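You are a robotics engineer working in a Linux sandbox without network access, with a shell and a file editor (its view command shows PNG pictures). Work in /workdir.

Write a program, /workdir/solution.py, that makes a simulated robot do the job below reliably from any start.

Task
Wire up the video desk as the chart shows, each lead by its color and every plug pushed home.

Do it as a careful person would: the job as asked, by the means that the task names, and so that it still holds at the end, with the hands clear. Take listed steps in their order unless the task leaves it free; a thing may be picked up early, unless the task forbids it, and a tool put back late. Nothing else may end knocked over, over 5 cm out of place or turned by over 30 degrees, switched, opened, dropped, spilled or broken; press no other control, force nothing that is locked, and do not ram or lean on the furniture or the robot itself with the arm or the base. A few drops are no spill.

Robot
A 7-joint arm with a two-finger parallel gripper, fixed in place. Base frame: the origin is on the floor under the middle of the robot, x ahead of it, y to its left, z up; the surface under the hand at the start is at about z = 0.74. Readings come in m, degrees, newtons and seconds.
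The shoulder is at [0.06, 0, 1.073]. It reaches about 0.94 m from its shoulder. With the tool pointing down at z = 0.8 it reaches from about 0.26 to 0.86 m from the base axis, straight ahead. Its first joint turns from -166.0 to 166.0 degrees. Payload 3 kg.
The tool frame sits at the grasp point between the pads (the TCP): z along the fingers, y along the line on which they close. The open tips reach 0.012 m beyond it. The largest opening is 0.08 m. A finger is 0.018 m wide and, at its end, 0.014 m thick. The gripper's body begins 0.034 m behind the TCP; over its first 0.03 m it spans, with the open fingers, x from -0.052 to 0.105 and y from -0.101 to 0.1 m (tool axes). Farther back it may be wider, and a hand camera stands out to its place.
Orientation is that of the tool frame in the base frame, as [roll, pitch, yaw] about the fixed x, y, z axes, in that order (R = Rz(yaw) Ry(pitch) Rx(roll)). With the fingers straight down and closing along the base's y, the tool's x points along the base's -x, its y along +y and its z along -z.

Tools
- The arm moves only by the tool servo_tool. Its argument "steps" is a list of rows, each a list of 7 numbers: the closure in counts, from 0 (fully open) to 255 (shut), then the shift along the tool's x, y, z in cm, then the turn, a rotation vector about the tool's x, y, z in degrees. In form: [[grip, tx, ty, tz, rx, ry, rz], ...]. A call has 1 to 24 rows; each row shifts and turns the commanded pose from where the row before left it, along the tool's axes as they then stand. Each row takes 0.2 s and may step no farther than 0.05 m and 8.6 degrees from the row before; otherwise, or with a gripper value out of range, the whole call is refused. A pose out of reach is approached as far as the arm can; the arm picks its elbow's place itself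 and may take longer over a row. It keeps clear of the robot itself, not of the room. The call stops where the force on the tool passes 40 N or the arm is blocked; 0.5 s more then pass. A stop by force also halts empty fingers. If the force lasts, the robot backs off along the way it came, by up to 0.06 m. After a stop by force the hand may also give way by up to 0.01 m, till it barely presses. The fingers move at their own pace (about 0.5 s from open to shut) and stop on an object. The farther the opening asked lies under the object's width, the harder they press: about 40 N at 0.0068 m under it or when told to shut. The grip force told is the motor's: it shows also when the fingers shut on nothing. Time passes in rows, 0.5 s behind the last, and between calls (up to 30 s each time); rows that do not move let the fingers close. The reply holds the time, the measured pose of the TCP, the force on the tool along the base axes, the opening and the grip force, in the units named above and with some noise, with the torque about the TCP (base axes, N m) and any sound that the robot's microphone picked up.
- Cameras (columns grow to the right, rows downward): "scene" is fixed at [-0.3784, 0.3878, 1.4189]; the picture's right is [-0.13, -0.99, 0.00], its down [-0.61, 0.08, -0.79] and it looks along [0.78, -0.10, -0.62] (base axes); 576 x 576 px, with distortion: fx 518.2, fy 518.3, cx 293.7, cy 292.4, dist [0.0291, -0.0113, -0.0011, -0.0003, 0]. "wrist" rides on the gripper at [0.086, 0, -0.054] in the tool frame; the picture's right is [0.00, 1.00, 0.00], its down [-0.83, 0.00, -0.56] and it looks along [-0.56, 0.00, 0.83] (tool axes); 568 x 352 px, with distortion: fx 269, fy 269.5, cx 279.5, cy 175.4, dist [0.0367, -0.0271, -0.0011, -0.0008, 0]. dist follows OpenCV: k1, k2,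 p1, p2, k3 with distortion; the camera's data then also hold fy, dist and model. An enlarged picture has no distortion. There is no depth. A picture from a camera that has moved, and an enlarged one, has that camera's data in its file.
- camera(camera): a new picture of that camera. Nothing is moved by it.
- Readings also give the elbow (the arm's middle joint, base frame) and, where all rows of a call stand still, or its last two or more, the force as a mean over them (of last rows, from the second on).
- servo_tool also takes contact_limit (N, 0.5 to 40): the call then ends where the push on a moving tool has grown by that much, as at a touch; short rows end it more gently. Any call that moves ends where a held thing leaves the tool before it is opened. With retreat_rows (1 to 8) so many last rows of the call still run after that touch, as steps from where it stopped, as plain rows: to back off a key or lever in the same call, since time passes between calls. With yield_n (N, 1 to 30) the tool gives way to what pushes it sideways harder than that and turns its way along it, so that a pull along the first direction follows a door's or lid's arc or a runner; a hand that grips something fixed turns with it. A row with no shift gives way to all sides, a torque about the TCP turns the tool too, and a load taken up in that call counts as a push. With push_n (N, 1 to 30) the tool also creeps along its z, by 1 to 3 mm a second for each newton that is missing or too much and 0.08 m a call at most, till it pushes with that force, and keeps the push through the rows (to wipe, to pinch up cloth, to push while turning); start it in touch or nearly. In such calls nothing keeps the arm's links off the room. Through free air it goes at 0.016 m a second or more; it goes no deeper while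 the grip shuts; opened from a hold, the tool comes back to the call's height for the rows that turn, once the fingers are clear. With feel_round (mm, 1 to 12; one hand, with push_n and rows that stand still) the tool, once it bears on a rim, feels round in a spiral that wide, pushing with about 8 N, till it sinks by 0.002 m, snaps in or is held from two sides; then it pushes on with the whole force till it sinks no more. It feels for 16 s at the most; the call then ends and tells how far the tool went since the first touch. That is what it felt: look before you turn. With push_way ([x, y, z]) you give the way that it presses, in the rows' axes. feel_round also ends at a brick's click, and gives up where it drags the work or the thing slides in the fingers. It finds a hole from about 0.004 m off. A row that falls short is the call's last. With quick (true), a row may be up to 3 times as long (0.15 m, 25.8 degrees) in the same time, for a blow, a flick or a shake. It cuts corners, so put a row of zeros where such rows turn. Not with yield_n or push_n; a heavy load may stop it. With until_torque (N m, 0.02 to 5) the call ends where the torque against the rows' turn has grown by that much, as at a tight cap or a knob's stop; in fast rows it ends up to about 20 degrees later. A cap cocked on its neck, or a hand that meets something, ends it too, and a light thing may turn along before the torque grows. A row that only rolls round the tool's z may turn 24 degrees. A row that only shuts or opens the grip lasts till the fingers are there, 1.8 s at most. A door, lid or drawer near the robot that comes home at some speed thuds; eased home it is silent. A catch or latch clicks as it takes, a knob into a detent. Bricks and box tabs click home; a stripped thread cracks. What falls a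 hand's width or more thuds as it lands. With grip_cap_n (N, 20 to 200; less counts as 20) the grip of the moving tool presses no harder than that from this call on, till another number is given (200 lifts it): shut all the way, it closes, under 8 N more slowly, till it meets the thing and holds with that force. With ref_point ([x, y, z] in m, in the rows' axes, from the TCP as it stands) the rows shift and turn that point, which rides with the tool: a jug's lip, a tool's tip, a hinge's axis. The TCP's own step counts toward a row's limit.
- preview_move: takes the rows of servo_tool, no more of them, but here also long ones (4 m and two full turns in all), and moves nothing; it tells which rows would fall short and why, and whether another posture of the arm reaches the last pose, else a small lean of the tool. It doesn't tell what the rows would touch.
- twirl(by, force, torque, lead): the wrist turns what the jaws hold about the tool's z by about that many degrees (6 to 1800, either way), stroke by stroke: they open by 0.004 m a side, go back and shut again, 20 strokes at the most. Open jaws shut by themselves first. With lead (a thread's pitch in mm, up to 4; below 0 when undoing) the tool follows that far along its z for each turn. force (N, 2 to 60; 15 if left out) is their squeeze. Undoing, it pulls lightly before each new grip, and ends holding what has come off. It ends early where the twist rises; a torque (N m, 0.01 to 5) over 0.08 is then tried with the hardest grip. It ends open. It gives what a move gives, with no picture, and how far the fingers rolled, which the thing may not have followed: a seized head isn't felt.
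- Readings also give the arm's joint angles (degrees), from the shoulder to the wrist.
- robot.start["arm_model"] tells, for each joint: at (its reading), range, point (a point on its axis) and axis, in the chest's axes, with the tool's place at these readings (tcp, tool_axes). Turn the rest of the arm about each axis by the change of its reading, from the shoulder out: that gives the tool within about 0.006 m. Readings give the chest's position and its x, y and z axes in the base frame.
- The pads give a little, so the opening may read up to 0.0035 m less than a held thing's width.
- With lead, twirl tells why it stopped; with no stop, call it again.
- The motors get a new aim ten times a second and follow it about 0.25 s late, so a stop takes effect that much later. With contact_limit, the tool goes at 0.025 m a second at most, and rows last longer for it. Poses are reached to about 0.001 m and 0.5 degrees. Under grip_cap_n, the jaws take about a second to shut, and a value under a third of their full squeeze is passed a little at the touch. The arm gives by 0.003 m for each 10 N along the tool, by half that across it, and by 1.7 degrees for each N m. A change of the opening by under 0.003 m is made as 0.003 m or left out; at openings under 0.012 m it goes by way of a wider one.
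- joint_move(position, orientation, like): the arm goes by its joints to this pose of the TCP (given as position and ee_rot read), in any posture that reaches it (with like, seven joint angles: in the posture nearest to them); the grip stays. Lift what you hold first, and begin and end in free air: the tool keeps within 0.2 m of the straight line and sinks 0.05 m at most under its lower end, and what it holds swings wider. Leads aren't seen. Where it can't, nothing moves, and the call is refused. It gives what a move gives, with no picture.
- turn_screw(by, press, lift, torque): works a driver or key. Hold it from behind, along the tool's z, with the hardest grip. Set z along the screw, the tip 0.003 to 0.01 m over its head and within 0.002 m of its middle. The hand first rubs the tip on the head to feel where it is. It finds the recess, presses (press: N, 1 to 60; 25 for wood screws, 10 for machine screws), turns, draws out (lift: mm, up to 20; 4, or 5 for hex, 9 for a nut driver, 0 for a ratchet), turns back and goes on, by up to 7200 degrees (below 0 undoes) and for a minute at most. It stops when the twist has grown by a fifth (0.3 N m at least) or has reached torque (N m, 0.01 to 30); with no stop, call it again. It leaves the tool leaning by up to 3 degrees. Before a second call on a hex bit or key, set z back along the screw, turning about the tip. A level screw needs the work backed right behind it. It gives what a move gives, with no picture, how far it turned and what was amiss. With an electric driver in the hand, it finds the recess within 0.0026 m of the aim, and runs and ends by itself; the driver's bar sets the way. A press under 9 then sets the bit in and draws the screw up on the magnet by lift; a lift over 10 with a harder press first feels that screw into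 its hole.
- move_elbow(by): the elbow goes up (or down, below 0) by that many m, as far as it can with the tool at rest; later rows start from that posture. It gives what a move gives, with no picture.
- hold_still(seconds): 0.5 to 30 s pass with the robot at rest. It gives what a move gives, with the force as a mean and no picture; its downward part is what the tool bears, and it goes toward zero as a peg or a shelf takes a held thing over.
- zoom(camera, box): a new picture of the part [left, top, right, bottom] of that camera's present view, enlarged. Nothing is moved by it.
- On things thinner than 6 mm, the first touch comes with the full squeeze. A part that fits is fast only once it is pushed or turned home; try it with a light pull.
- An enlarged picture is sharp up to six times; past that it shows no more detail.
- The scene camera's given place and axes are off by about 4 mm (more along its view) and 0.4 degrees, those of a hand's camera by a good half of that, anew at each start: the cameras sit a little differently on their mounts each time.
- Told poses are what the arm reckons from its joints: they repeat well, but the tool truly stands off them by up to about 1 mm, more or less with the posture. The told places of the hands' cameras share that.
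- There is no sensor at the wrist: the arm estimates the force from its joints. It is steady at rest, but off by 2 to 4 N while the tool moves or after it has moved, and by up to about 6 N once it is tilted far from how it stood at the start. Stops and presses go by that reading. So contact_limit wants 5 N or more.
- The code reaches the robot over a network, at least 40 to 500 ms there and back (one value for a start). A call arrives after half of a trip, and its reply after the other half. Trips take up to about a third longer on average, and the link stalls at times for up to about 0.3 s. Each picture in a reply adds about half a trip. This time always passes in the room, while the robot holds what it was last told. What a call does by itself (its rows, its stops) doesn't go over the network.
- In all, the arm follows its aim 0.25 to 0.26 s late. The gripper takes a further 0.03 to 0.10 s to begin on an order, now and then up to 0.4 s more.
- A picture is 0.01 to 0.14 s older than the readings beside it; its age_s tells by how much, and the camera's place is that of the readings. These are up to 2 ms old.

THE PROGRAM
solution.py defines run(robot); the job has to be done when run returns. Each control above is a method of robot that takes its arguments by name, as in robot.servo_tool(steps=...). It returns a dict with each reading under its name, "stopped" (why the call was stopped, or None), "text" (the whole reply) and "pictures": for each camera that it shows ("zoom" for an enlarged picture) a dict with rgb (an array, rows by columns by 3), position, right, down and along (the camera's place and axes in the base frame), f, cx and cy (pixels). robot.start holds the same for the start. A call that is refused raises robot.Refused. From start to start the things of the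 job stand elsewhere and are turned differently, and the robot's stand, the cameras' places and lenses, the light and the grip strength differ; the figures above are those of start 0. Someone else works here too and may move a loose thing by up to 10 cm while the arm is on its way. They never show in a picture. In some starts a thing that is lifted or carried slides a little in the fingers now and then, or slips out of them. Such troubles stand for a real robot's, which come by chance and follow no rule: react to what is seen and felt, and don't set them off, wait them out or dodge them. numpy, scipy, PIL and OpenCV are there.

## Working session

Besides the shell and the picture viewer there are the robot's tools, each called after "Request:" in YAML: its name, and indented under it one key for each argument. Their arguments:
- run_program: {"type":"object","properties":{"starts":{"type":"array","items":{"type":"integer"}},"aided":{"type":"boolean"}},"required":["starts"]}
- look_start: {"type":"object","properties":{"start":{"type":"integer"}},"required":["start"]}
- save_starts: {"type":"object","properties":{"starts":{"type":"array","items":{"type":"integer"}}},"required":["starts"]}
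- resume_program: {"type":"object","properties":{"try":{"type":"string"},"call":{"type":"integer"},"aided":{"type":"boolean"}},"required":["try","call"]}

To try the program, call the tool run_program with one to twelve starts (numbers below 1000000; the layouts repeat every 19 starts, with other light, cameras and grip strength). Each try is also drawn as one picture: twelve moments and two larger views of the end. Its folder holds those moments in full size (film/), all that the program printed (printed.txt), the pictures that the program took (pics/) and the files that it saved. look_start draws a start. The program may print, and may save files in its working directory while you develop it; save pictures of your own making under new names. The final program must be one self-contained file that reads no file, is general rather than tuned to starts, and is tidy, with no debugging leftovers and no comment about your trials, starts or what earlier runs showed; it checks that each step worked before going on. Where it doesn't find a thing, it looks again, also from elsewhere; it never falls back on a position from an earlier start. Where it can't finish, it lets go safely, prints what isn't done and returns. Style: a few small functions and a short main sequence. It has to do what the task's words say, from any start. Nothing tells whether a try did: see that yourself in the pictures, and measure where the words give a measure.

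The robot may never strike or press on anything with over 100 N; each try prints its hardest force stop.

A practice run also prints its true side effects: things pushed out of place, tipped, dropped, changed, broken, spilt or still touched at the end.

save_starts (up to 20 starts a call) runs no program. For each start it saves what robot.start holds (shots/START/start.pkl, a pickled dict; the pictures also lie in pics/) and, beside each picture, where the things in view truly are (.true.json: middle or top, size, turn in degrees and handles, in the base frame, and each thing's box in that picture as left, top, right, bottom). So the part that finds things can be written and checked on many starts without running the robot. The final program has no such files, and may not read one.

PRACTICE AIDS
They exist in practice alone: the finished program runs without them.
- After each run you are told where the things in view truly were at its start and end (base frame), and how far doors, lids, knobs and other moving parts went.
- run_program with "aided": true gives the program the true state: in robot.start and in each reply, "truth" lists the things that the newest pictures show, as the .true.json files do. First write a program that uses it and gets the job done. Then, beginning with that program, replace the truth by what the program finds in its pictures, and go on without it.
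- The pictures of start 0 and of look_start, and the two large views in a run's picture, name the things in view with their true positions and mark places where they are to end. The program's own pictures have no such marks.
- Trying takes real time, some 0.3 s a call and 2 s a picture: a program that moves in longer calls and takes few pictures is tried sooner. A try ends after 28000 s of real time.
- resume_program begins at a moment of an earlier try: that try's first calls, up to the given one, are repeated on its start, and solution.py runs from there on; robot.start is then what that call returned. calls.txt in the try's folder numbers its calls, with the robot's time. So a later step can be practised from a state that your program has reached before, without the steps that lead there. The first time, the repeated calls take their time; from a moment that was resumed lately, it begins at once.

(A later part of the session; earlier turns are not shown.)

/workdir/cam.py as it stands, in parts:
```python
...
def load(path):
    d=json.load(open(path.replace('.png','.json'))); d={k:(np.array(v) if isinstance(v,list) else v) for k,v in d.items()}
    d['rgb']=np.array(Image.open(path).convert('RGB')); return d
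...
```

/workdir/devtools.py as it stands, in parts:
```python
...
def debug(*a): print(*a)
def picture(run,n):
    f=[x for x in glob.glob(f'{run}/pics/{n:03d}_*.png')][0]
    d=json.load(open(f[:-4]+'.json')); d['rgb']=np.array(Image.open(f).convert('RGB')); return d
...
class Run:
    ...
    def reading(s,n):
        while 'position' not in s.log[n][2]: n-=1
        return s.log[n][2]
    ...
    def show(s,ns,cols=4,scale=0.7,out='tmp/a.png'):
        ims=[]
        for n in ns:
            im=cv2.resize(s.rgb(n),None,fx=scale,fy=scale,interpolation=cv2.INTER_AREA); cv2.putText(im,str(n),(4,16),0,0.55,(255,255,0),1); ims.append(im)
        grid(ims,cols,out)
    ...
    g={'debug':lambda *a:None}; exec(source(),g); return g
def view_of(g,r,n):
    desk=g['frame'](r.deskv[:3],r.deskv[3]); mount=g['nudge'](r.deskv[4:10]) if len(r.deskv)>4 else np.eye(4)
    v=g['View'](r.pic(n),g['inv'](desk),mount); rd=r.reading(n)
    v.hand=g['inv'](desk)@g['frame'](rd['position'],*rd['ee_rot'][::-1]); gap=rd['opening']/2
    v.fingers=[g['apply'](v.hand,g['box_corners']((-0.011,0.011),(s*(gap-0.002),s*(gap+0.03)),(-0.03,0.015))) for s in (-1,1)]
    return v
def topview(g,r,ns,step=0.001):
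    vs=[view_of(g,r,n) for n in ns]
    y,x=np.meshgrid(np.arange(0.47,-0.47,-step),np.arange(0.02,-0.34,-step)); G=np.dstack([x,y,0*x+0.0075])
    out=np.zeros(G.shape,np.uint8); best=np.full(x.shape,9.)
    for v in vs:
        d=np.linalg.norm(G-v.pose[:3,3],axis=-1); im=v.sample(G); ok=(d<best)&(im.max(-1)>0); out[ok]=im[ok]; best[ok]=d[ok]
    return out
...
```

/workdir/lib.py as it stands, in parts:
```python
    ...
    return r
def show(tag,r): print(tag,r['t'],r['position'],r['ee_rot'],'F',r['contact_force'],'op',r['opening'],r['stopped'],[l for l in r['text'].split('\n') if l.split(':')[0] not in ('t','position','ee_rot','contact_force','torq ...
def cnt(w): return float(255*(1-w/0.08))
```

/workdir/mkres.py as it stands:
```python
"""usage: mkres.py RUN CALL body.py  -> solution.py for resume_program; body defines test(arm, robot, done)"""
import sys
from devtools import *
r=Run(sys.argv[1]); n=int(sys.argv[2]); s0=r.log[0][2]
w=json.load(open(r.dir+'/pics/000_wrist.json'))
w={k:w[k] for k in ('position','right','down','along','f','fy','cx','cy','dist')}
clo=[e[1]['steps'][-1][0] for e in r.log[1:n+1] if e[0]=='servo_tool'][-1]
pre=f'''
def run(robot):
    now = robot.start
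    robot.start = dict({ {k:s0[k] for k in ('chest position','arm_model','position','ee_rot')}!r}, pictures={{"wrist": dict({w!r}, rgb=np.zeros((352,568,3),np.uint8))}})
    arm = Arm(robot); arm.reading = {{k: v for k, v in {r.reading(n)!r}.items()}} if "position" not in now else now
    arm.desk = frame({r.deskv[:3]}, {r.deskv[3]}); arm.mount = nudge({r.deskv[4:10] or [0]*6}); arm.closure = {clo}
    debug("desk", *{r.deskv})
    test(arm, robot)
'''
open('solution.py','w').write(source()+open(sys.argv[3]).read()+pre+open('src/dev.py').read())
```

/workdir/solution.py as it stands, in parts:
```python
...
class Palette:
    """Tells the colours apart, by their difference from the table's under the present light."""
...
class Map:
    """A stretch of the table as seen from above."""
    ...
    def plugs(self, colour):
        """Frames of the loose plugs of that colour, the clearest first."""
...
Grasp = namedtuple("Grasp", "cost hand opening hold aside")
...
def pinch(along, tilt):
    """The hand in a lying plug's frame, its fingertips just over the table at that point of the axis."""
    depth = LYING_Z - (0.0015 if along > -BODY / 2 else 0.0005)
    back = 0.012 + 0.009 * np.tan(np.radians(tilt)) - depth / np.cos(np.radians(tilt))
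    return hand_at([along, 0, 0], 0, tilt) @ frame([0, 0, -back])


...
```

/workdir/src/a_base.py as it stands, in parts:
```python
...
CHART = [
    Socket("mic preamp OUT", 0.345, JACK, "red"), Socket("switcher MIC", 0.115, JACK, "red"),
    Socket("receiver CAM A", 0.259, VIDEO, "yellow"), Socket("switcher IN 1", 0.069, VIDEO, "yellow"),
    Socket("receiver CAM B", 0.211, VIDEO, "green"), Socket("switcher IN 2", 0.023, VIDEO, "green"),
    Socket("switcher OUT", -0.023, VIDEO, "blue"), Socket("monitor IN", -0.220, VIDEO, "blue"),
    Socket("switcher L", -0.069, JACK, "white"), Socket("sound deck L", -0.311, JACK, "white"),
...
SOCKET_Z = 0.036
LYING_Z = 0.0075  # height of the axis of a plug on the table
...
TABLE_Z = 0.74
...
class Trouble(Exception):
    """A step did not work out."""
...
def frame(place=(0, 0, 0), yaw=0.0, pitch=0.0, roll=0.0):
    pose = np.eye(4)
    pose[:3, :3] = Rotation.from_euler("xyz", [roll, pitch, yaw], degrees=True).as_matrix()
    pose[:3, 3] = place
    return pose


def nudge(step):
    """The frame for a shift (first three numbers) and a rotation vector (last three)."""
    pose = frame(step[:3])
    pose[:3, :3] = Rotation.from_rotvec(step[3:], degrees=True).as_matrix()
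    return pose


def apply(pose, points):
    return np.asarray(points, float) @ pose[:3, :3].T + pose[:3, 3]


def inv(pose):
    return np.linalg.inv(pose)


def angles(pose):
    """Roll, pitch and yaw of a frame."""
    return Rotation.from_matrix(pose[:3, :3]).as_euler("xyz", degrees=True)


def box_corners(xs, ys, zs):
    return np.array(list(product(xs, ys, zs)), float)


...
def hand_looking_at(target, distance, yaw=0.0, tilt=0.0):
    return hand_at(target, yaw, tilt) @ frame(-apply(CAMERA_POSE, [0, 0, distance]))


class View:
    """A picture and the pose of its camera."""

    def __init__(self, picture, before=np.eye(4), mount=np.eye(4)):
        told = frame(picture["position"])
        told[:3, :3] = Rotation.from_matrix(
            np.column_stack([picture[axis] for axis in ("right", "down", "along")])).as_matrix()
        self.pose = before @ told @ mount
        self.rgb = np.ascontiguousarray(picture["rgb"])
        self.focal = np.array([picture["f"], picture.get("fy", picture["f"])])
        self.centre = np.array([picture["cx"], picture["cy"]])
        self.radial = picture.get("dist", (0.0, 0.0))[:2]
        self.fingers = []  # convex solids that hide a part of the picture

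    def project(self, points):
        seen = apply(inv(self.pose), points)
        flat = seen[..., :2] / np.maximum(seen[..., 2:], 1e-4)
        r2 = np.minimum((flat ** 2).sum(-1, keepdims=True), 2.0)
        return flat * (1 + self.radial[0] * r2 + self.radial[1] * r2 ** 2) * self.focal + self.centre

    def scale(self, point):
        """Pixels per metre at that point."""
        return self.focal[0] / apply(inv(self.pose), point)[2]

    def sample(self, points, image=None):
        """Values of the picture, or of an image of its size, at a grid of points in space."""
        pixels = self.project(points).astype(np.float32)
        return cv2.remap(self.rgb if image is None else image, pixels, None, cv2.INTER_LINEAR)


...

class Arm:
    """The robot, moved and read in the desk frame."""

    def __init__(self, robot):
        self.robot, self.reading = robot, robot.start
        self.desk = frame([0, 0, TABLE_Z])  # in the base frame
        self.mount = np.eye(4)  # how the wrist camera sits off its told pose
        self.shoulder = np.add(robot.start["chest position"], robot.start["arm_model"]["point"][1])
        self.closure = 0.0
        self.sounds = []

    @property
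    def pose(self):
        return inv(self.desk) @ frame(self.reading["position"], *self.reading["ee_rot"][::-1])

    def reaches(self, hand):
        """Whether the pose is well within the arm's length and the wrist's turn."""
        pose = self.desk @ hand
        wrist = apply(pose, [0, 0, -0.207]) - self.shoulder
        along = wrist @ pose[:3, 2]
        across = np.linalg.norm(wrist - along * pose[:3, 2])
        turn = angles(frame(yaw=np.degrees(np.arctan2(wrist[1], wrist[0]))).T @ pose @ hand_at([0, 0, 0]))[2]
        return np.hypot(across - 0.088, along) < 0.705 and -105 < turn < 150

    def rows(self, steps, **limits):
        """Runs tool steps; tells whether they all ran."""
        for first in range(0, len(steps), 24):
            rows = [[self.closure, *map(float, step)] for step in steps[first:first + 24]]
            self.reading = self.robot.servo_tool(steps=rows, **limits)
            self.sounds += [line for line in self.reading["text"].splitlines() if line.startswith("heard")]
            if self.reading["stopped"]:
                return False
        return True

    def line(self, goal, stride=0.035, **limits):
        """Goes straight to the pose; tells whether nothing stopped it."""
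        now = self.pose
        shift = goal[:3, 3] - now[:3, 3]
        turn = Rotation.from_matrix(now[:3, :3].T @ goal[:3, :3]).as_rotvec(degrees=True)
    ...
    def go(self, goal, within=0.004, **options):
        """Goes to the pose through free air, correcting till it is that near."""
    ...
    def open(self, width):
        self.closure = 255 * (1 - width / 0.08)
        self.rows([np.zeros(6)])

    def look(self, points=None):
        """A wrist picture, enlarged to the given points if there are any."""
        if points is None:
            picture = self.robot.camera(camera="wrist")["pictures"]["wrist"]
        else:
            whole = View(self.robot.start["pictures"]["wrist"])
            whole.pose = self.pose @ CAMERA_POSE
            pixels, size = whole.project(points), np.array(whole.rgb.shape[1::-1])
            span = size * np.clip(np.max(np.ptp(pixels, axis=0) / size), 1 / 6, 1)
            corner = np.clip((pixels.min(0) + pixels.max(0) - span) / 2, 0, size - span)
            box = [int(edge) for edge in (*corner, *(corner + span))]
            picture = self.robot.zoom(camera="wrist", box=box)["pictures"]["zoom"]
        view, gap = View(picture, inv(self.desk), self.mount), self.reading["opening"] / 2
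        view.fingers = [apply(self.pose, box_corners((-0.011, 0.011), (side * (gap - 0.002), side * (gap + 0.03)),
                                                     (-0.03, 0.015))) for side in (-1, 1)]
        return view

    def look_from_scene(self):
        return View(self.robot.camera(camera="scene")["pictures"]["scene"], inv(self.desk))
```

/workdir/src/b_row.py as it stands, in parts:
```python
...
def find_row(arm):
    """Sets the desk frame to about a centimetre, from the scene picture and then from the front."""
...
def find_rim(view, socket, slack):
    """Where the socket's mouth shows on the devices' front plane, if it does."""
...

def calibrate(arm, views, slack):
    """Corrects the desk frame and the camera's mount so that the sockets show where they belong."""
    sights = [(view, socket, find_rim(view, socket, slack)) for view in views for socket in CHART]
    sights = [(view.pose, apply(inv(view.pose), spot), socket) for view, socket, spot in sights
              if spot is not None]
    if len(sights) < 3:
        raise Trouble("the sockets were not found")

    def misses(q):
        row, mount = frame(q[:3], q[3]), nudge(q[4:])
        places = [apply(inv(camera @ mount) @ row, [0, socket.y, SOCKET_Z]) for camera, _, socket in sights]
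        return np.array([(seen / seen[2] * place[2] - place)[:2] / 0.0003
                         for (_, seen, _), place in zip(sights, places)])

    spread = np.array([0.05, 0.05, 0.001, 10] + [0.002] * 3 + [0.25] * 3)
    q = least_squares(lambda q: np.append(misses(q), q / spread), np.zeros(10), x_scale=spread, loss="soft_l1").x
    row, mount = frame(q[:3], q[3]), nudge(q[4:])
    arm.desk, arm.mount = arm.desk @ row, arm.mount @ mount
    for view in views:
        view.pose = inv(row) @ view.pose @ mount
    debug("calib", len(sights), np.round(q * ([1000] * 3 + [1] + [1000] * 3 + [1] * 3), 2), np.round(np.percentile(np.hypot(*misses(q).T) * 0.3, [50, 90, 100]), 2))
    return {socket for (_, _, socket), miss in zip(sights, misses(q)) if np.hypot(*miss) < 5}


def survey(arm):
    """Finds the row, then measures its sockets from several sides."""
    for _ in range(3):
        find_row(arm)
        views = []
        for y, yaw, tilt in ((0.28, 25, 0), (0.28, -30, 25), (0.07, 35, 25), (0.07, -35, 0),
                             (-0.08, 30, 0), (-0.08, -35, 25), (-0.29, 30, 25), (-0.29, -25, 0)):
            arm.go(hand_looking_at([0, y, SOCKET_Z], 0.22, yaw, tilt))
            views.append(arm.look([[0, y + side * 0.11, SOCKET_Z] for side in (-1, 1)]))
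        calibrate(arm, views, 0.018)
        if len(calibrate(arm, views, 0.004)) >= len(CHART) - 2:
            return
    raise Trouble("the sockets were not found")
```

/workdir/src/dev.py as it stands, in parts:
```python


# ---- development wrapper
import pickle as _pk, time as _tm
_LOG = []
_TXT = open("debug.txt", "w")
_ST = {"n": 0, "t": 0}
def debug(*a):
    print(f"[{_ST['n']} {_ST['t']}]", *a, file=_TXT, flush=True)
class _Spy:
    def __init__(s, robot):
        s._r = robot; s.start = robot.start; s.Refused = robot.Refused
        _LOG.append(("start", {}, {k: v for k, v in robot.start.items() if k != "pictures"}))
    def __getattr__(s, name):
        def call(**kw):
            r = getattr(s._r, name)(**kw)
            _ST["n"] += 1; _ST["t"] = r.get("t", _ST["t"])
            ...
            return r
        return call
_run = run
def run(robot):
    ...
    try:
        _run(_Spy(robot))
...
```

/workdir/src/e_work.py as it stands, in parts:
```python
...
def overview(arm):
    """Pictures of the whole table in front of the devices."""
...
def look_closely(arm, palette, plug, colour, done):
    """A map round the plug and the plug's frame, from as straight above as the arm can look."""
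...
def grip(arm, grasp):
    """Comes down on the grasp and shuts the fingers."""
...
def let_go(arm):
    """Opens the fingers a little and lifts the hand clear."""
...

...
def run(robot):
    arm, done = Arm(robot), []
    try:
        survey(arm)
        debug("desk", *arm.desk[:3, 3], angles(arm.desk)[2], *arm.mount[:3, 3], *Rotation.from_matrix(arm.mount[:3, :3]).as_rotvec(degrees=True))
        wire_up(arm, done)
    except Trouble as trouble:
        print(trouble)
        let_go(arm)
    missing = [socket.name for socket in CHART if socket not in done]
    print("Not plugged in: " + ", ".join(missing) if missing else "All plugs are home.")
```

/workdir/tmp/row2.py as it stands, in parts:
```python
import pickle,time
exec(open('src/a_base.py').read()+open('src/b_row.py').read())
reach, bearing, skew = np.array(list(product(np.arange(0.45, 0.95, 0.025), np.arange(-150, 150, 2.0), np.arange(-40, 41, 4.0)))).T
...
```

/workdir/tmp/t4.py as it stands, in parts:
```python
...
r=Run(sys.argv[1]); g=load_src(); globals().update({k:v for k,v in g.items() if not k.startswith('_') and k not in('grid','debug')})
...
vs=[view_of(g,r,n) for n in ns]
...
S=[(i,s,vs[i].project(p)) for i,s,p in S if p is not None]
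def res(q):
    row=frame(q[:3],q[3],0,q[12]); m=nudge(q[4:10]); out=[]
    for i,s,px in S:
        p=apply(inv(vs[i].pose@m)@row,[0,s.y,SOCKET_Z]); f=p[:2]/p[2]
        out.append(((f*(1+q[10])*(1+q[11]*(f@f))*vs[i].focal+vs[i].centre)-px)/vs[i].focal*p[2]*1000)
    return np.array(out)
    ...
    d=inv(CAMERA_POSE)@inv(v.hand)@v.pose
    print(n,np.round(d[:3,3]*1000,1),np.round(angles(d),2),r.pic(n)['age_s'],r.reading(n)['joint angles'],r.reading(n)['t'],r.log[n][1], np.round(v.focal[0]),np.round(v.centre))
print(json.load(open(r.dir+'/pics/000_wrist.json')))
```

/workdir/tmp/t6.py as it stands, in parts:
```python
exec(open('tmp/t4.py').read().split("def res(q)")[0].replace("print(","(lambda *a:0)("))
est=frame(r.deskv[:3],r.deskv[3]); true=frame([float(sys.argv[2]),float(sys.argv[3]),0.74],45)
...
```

```bash
cd /workdir && cat > tmp/t7.py <<'EOF'
exec(open('tmp/t4.py').read().split("def res(q)")[0].replace("print(","(lambda *a:0)("))
est=frame(r.deskv[:3],r.deskv[3]); M=r.log[0][2]['arm_model']; chest=np.array(r.log[0][2]['chest position'])
def fk(q):
    T=np.eye(4)
    for a,p,ax,at in zip(q,M['point'],M['axis'],M['at']):
        ax=np.array(ax)/np.linalg.norm(ax); T=T@frame(p)@nudge([0,0,0,*(ax*(a-at))])@frame(-np.array(p))
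    E=frame(M['tcp']); E[:3,:3]=np.array(M['tool_axes']).T
    return frame(chest)@T@E
Q=[np.array(r.reading(n)['joint angles']) for n in ns]
for n,q,v in zip(ns,Q,vs):
    d=inv(est@v.hand)@fk(q); print(n,np.round(d[:3,3]*1000,1),np.round(angles(d),2), r.reading(n)['chest position'],r.reading(n)['chest axes'])
def res(q):
    row=frame(q[:3],q[3]); m=nudge(q[4:10]); out=[]
    cams=[inv(est)@fk(Q[i]+q[10:17])@inv(fk(Q[i]))@est@vs[i].pose@m for i in range(8)]
    for i,s,px in S:
        p=apply(inv(cams[i])@row,[0,s.y,SOCKET_Z]); f=p[:2]/p[2]
        out.append(((f*(1+q[17])*vs[i].focal+vs[i].centre)-px)/vs[i].focal*p[2]*1000)
    return np.array(out)
for j,fo in ((0.1,1e-6),(1,1e-6),(1,0.05)):
    sp=np.array([.05,.05,.001,10]+[.002]*3+[.3]*3+[j]*7+[fo]); q=least_squares(lambda q:np.append(res(q)/0.3,q/sp),np.zeros(18),x_scale=sp).x
    print(np.round(q*([1000]*3+[1]+[1000]*3+[1]*11),2),np.sqrt((res(q)**2).mean()))
EOF
python3 tmp/t7.py 011_start5; python3 - <<'EOF'
import pickle,glob,json
for n in range(19):
    w=json.load(open(f'/workdir/shots/{n}/pics/000_wrist.json')); print(n,w['f'],w['fy'],w['cx'],w['cy'],w['dist'])
EOF
```

```text
24 [-0.3  0.3 -0. ] [-0.03 -0.04  0.04] [-0.0001, 0.0, 1.0729] [[1.0, 0.0001, 0.0], [-0.0001, 1.0, 0.0], [0.0, 0.0, 1.0]]
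26 [-0.6  0.1  0. ] [-0.09 -0.07  0.1 ] [-0.0001, 0.0, 1.0729] [[1.0, 0.0001, 0.0], [-0.0001, 1.0, 0.0], [0.0, 0.0, 1.0]]
28 [0.4 0.2 0.3] [-0.05  0.04  0.02] [-0.0001, 0.0, 1.0729] [[1.0, -0.0002, 0.0], [0.0002, 1.0, 0.0], [0.0, 0.0, 1.0]]
30 [ 0.   0.2 -0.5] [ 0.01 -0.    0.  ] [-0.0001, 0.0, 1.0729] [[1.0, 0.0001, 0.0], [-0.0001, 1.0, 0.0], [0.0, 0.0, 1.0]]
32 [-0.4  0.1 -0.7] [ 0.11 -0.08 -0.03] [-0.0001, 0.0, 1.0729] [[1.0, -0.0001, 0.0], [0.0001, 1.0, 0.0], [0.0, 0.0, 1.0]]
34 [ 0.  -0.8  0.2] [-0.02  0.03  0.04] [-0.0001, 0.0, 1.0729] [[1.0, 0.0, 0.0], [0.0, 1.0, 0.0], [0.0, 0.0, 1.0]]
36 [-1.   0.5  0.3] [-0.03 -0.   -0.1 ] [-0.0001, -0.0001, 1.0729] [[1.0, -0.0001, 0.0], [0.0001, 1.0, 0.0], [0.0, 0.0, 1.0]]
38 [ 0.3 -0.1  0.4] [ 0.    0.07 -0.  ] [-0.0001, 0.0, 1.0729] [[1.0, 0.0001, 0.0], [-0.0001, 1.0, 0.0], [0.0, 0.0, 1.0]]
[-3.33 -8.04 -0.22 -0.58  1.05 -1.64  4.91 -0.17 -0.17 -0.31  0.   -0.17
 -0.42 -0.01 -0.13  0.21 -0.01  0.  ] 0.09672647891831183
[-3.34 -8.12 -0.24 -0.59  0.76 -1.55  4.82 -0.16 -0.17 -0.15  0.05 -0.16
 -0.44 -0.03 -0.16  0.24 -0.13  0.  ] 0.08845837186906555
[-3.24 -8.1  -0.29 -0.59  0.75 -1.69  1.53 -0.2  -0.17 -0.15  0.05 -0.16
 -0.44 -0.02 -0.17  0.24 -0.13  0.02] 0.09292911277787419
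0 269.0 269.5 279.5 175.4 [0.0367, -0.0271, -0.0011, -0.0008, 0]
1 269.0 269.5 279.5 175.4 [0.0367, -0.0271, -0.0011, -0.0008, 0]
2 269.0 269.5 279.5 175.4 [0.0367, -0.0271, -0.0011, -0.0008, 0]
3 269.0 269.5 279.5 175.4 [0.0367, -0.0271, -0.0011, -0.0008, 0]
4 269.0 269.5 279.5 175.4 [0.0367, -0.0271, -0.0011, -0.0008, 0]
5 269.0 269.5 279.5 175.4 [0.0367, -0.0271, -0.0011, -0.0008, 0]
6 269.0 269.5 279.5 175.4 [0.0367, -0.0271, -0.0011, -0.0008, 0]
7 269.0 269.5 279.5 175.4 [0.0367, -0.0271, -0.0011, -0.0008, 0]
8 269.0 269.5 279.5 175.4 [0.0367, -0.0271, -0.0011, -0.0008, 0]
9 269.0 269.5 279.5 175.4 [0.0367, -0.0271, -0.0011, -0.0008, 0]
10 269.0 269.5 279.5 175.4 [0.0367, -0.0271, -0.0011, -0.0008, 0]
11 269.0 269.5 279.5 175.4 [0.0367, -0.0271, -0.0011, -0.0008, 0]
12 269.0 269.5 279.5 175.4 [0.0367, -0.0271, -0.0011, -0.0008, 0]
13 269.0 269.5 279.5 175.4 [0.0367, -0.0271, -0.0011, -0.0008, 0]
14 269.0 269.5 279.5 175.4 [0.0367, -0.0271, -0.0011, -0.0008, 0]
15 269.0 269.5 279.5 175.4 [0.0367, -0.0271, -0.0011, -0.0008, 0]
16 269.0 269.5 279.5 175.4 [0.0367, -0.0271, -0.0011, -0.0008, 0]
17 269.0 269.5 279.5 175.4 [0.0367, -0.0271, -0.0011, -0.0008, 0]
18 269.0 269.5 279.5 175.4 [0.0367, -0.0271, -0.0011, -0.0008, 0]
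```

```bash
cd /workdir && python3 - <<'EOF'
from devtools import *
r=Run('011_start0')
for l in r.text:
    n=int(l[1:].split()[0])
    if not any(k in l for k in('option','seat')) and (178<=n<196 or 228<=n<238 or 271<=n<336): print(l[:150].replace('array',''))
r.show([k for k in r.file if k in (180,230,273,301,317,379,421) or 184<k<193 or 278<k<288 or 322<k<334])
EOF
```

```text
[178 296.1] MOVE switcher MIC
[180 302.1] hover [-0.1095  0.2628  0.0075] [ -0.   -0.  -28.8] 0.8
[180 302.1] grasp 0.65 [-0.015 -0.     0.008] [180.  14. 180.] 0.027 False
[185 310.1] closed 0.0134 [-1.1, 0.7, -1.2] [-0.0006  0.0001  0.0006]
[189 321.7]   share 0.62 9
[189 321.7] hold [ 3.5  0.1 -1. ] [-0.  -0.9  0.2] 0.0136
[192 328.8] probe [-0.0182 -0.0002  0.0003] False []
[193 331.8] press [-0.0358  0.1154  0.0448] [-12.2   2.   -1.5] [] True
[194 333.1] press [-0.0324  0.115   0.0449] [-12.1   1.8  -1.2] ['heard: snap'] True
[228 389.9] MOVE receiver CAM B
[230 393.9] hover [-0.0713  0.101   0.0074] [ 0.  -0.   5.6] 0.58
[230 393.9] grasp 3.6 [-0.031  0.     0.006] [-180.    6. -180.] 0.02 (([-0.06 ,  0.003]), -6)
[235 401.8] closed 0.006 [-2.4, 0.2, -0.1] [-0.0001  0.0014  0.0031]
[237 405.7] TROUBLE the arm was stopped: stopped in row 2: the force on the tool changed by as much as was ask
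[271 466.6] MOVE sound deck L
[273 472.6] hover [-0.1674 -0.2452  0.0075] [ 0.  -0.  -8.8] 0.8
[273 472.6] grasp 0.32 [-0.012  0.     0.008] [-180.   14. -180.] 0.027 False
[278 481.0] closed 0.0136 [0.5, -0.1, -0.5] [-0.0001  0.0009 -0.0005]
[282 490.2]   share 0.56 9
[282 490.2] hold [ 3.7  0.2 -0.7] [-0.  -0.9 -0. ] 0.0136
[286 498.3] probe [-0.0173 -0.0001 -0.0002] False []
[287 501.1] press [-0.0355 -0.3114  0.0442] [-12.9   3.2   0.3] [] True
[288 502.4] press [-0.0315 -0.3116  0.0444] [-12.8   2.9  -0.5] [] True
[289 503.6] press [-0.0294 -0.3116  0.0441] [-16.7   3.7  -0.3] ['heard: snap'] True
[299 517.1] OUT monitor IN
[299 517.1] MOVE switcher L
[301 522.6] hover [-0.1566 -0.1801  0.0075] [  0.    0.  -10.3] 0.76
[301 522.6] grasp 3.5 [-0.031  0.     0.006] [-180.    6. -180.] 0.02 (([-0.02 , -0.045]), 10)
[306 530.4] closed 0.0 [-1.7, -2.0, 2.6] [-0.0004  0.0001 -0.0001]
[306 530.4] TROUBLE the fingers shut on nothing
[315 541.4] MOVE switcher L
[317 546.8] hover [-0.1428 -0.1846  0.0075] [-0. -0. 60.] 0.78
[317 546.8] grasp 0.77 [-0.015  0.     0.008] [-180.   14.  170.] 0.032 False
[322 555.3] closed 0.0134 [-1.1, -1.4, -0.5] [0.0009 0.0002 0.0009]
[326 566.2]   share 0.32 9
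[328 568.4]   share 0.42 9
[330 571.4]   share 0.65 9
[330 571.4] hold [ 6.8 -0.  -3. ] [ 0.  -1.2 -0.1] 0.0134
[332 577.4] probe [-0.0184  0.0001 -0.0004] False []
[333 580.4] press [-0.0395 -0.0688  0.0459] [-16.8   2.8  -3.7] [] True
[334 581.6] press [-0.0358 -0.0687  0.0457] [-16.4   3.3  -3.5] [] True
[335 582.8] press [-0.0322 -0.0688  0.0458] [-19.4   4.4  -2.8] ['heard: snap'] True
```

View /workdir/tmp/a.png

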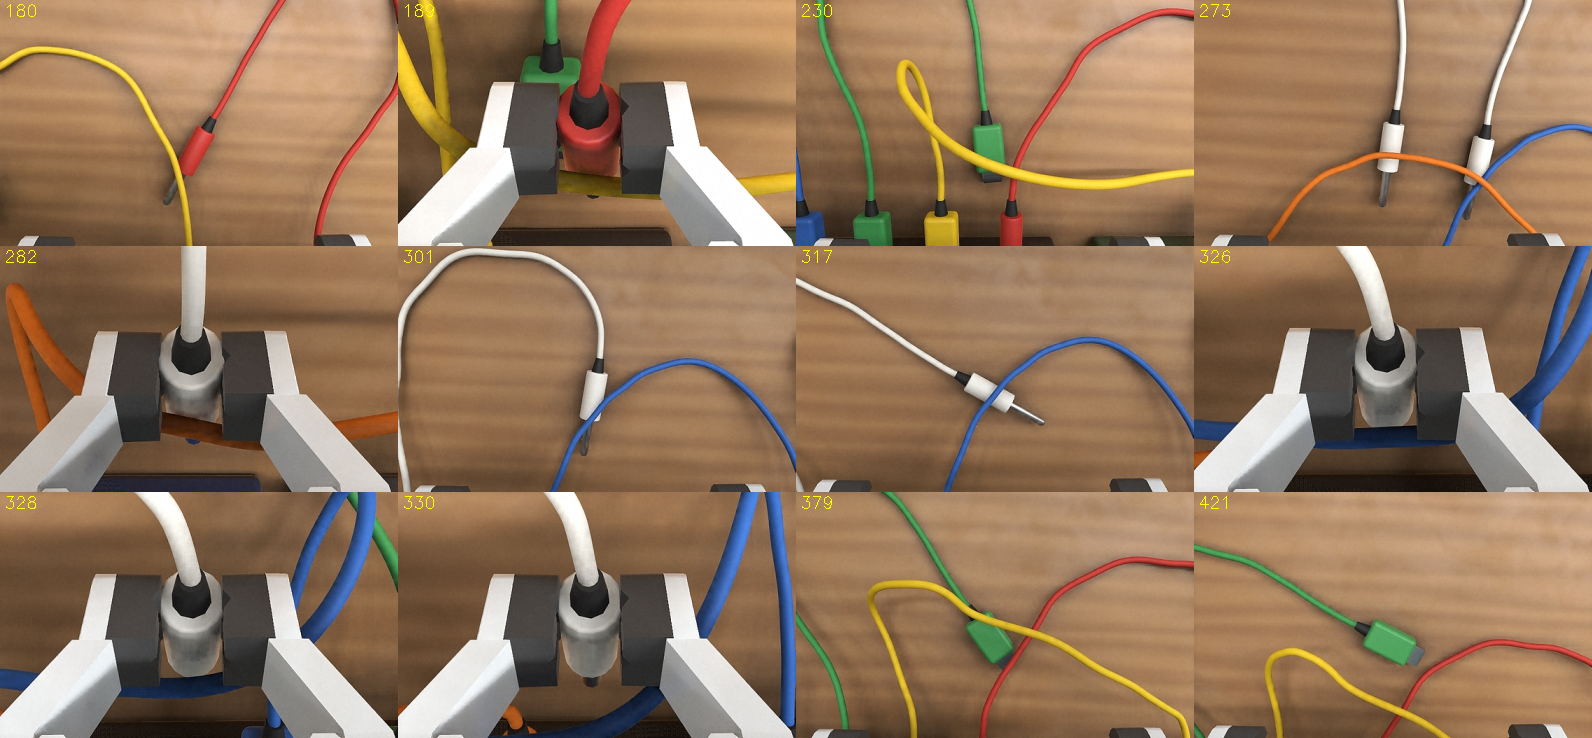

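```bash
cd /workdir && python3 - <<'EOF'
a=open('src/a_base.py').read()
old=a[a.index("class View:"):a.index("    def project")]
new='''class View:
    """A picture and the pose of its camera."""

    def __init__(self, picture, joints=None):
        self.told = frame(picture["position"])
        self.told[:3, :3] = Rotation.from_matrix(
            np.column_stack([picture[axis] for axis in ("right", "down", "along")])).as_matrix()
        self.pose, self.joints = self.told, joints
        self.rgb = np.ascontiguousarray(picture["rgb"])
        self.focal = np.array([picture["f"], picture.get("fy", picture["f"])])
        self.centre = np.array([picture["cx"], picture["cy"]])
        self.radial = picture.get("dist", (0.0, 0.0))[:2]
        self.fingers = []  # convex solids that hide a part of the picture

'''
a=a.replace(old,new)
old=a[a.index("class Arm:"):a.index("    def reaches")]
new='''class Arm:
    """The robot, moved and read in the desk frame."""

    def __init__(self, robot):
        self.robot, self.reading, self.model = robot, robot.start, robot.start["arm_model"]
        self.chest = frame(robot.start["chest position"])
        self.desk = frame([0, 0, TABLE_Z])  # in the base frame
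        self.mount = np.eye(4)  # how the wrist camera sits off its told pose
        self.offsets = np.zeros(7)  # how the joints stand off their readings
        self.closure = 0.0
        self.sounds = []

    def warp(self, joints):
        """Takes what the arm reckons at these joint readings, in the base frame, to the desk frame."""
        told = true = self.chest
        for turn, offset, point, axis in zip(np.subtract(joints, self.model["at"]), self.offsets,
                                             np.array(self.model["point"]), np.array(self.model["axis"])):
            told, true = (chain @ nudge([*point, *axis * angle]) @ nudge([*-point, 0, 0, 0])
                          for chain, angle in ((told, turn), (true, turn + offset)))
        return inv(self.desk) @ true @ inv(told)

    @property
    def pose(self):
        return self.warp(self.reading["joint angles"]) @ frame(self.reading["position"], *self.reading["ee_rot"][::-1])

    def place(self, view):
        """Sets the pose of a wrist view's camera."""
        view.pose = self.warp(view.joints) @ view.told @ self.mount
        return view

'''
a=a.replace(old,new)
a=a.replace("wrist = apply(pose, [0, 0, -0.207]) - self.shoulder",'wrist = apply(pose, [0, 0, -0.207]) - apply(self.chest, self.model["point"][1])')
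a=a.replace('''        view, gap = View(picture, inv(self.desk), self.mount), self.reading["opening"] / 2''','''        view, gap = self.place(View(picture, self.reading["joint angles"])), self.reading["opening"] / 2''')
a=a.replace('''        return View(self.robot.camera(camera="scene")["pictures"]["scene"], inv(self.desk))''','''        view = View(self.robot.camera(camera="scene")["pictures"]["scene"])
        view.pose = inv(self.desk) @ view.told
        return view''')
open('src/a_base.py','w').write(a)

b=open('src/b_row.py').read()
b=b[:b.index("def calibrate(")]
b+='''def calibrate(arm, views, slack):
    """Corrects the desk frame, the camera's mount and the joints' zeros so that the sockets show where they belong.

    Gives the sockets that then do.
    """
    sights = [(view, socket, find_rim(view, socket, slack)) for view in views for socket in CHART]
    sights = [(view, socket, view.project(spot)) for view, socket, spot in sights if spot is not None]
    if len(sights) < len(CHART):
        return set()
    start = frame([*arm.desk[:2, 3], TABLE_Z], angles(arm.desk)[2])

    def misses(q):
        arm.desk, arm.mount, arm.offsets = start @ frame(q[:3], q[3]), nudge(q[4:10]), q[10:]
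        for view in views:
            arm.place(view)
        return np.array([(view.project([0, socket.y, SOCKET_Z]) - pixel) / view.scale([0, socket.y, SOCKET_Z])
                         for view, socket, pixel in sights])

    spread, q = np.array([0.05, 0.05, 0.0003, 10] + [0.003] * 3 + [0.25] * 3 + [0.15] * 7), np.zeros(17)
    for within in (0.01, 0.001):
        q = least_squares(lambda q: np.append(np.arctan(misses(q) / within) * within / 0.0002, q / spread),
                          q, x_scale=spread, max_nfev=20).x
    miss = np.hypot(*misses(q).T)
    debug("calib", len(sights), np.round(q * ([1000] * 3 + [1] + [1000] * 3 + [1] * 10), 2), np.round(np.percentile(miss * 1000, [50, 90, 100]), 2))
    return {socket for (_, socket, _), off in zip(sights, miss) if off < 0.001}


def survey(arm):
    """Finds the row, then measures its sockets from several sides."""
    for _ in range(3):
        find_row(arm)
        views = []
        for y, side in ((0.28, 1), (0.07, -1), (-0.08, 1), (-0.29, -1)):
            for distance, yaw, tilt in ((0.25, 28 * side, 0), (0.19, 0, 12), (0.22, -28 * side, 25)):
                arm.go(hand_looking_at([0, y, SOCKET_Z], distance, yaw, tilt))
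                views.append(arm.look([[0, y + way * 0.11, SOCKET_Z] for way in (-1, 1)]))
        calibrate(arm, views, 0.018)
        if len(calibrate(arm, views, 0.004)) >= len(CHART) - 1:
            return
    raise Trouble("the sockets were not found")


'''
open('src/b_row.py','w').write(b)
e=open('src/e_work.py').read()
e=e.replace(".as_rotvec(degrees=True))\n        wire_up",".as_rotvec(degrees=True), *arm.offsets)\n        wire_up")
open('src/e_work.py','w').write(e)
d=open('devtools.py').read()
old=d[d.index("def view_of("):d.index("def topview")]
new='''def arm_of(g,r,n):
    class R: start=r.log[0][2]
    arm=g['Arm'](R); arm.desk=g['frame'](r.deskv[:3],r.deskv[3]); arm.reading=r.reading(n)
    if len(r.deskv)>4: arm.mount=g['nudge'](r.deskv[4:10])
    if len(r.deskv)>10: arm.offsets=np.array(r.deskv[10:17])
    return arm
def view_of(g,r,n):
    arm=arm_of(g,r,n); v=arm.place(g['View'](r.pic(n),arm.reading['joint angles']))
    v.hand=arm.pose; gap=arm.reading['opening']/2
    v.fingers=[g['apply'](v.hand,g['box_corners']((-0.011,0.011),(s*(gap-0.002),s*(gap+0.03)),(-0.03,0.015))) for s in (-1,1)]
    return v
'''
open('devtools.py','w').write(d.replace(old,new))
m=open('mkres.py').read()
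m=m.replace("arm.closure = {clo}","arm.closure = {clo}; arm.offsets = np.array({r.deskv[10:17] or [0]*7})")
open('mkres.py','w').write(m)
EOF
cat > tmp/t1.py <<'EOF'
def run(robot):
    arm = Arm(robot); done=[]
    survey(arm)
    debug("desk", *arm.desk[:3, 3], angles(arm.desk)[2], *arm.mount[:3, 3], *Rotation.from_matrix(arm.mount[:3, :3]).as_rotvec(degrees=True), *arm.offsets)
    views = overview(arm); palette = Palette(views[1])
    table = Map(views, palette, (-0.34, 0), (-0.52, 0.52), done)
    for colour, along in (("red",-0.024),("white",-0.030),("orange",-0.038),("blue",-0.048)):
        plug = table.plugs(colour)[0]
        t, plug = look_closely(arm, palette, plug, colour, done)
        plug = frame([*plug[:2, 3], LYING_Z], angles(plug)[2])
        hand = plug @ pinch(along, 6)
        def pic(): arm.look(apply(arm.pose, box_corners((-0.04,0.04),(-0.04,0.04),(-0.01,0.03))))
        try: grip(arm, Grasp(0, hand, 0.022, None, None))
        except Trouble as e: debug("T", e)
        pic()
        arm.go(frame([0,0,0.003]) @ arm.pose)
        arm.go(frame([-0.03,0.03,0]) @ arm.pose, contact_limit=9)
        debug("moved", arm.reading["opening"]); pic()
        let_go(arm); arm.open(0.08)
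        look_closely(arm, palette, frame([-0.03,0.03,0]) @ plug, colour, done)
EOF
cat src/[a-z]_*.py tmp/t1.py src/dev.py > solution.py
```

```text
(no output)
```

Request:
run_program:
  starts: [5]
  aided: true

```text
start 5: the program ran to its end; ended at 142 s after 99 calls; force stops 0; side effects: none; picture: runs/012_start5/film.png
truly, at the start (base frame, m): red lead middle [0.244, 0.471, 0.743]; red jack plug middle [0.281, 0.593, 0.747], turned -32.0 degrees; red jack plug middle [0.337, 0.559, 0.747], turned -32.0 degrees; yellow lead middle [0.461, 0.383, 0.743]; yellow video plug middle [0.525, 0.482, 0.747], turned -49.0 degrees; yellow video plug middle [0.568, 0.432, 0.747], turned -49.0 degrees; green lead middle [0.424, 0.286, 0.744]; green video plug middle [0.467, 0.396, 0.748], turned -37.0 degrees; green video plug middle [0.519, 0.356, 0.747], turned -38.0 degrees; blue lead middle [0.547, 0.296, 0.743]; blue video plug middle [0.641, 0.372, 0.747], turned -73.0 degrees; blue video plug middle [0.661, 0.309, 0.747], turned -73.0 degrees; white lead middle [0.687, 0.101, 0.743]; white jack plug middle [0.704, 0.215, 0.747], turned -9.0 degrees; white jack plug middle [0.769, 0.205, 0.747], turned -9.0 degrees; orange lead middle [0.65, -0.012, 0.743]
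truly, at the end (base frame, m): red lead middle [0.234, 0.466, 0.743]; red jack plug middle [0.238, 0.596, 0.748], turned -22.0 degrees; red jack plug middle [0.337, 0.559, 0.747], turned -32.0 degrees; yellow lead middle [0.461, 0.383, 0.743]; yellow video plug middle [0.525, 0.482, 0.747], turned -49.0 degrees; yellow video plug middle [0.568, 0.432, 0.747], turned -49.0 degrees; green lead middle [0.422, 0.287, 0.744]; green video plug middle [0.467, 0.396, 0.748], turned -37.0 degrees; green video plug middle [0.513, 0.36, 0.747], turned -39.0 degrees; blue lead middle [0.533, 0.287, 0.743]; blue video plug middle [0.6, 0.373, 0.747], turned -70.0 degrees; blue video plug middle [0.661, 0.309, 0.747], turned -73.0 degrees; white lead middle [0.643, 0.104, 0.743]; white jack plug middle [0.702, 0.21, 0.748], turned -25.0 degrees; white jack plug middle [0.728, 0.185, 0.748], turned -17.0 degrees; orange lead middle [0.634, -0.021, 0.742]
```

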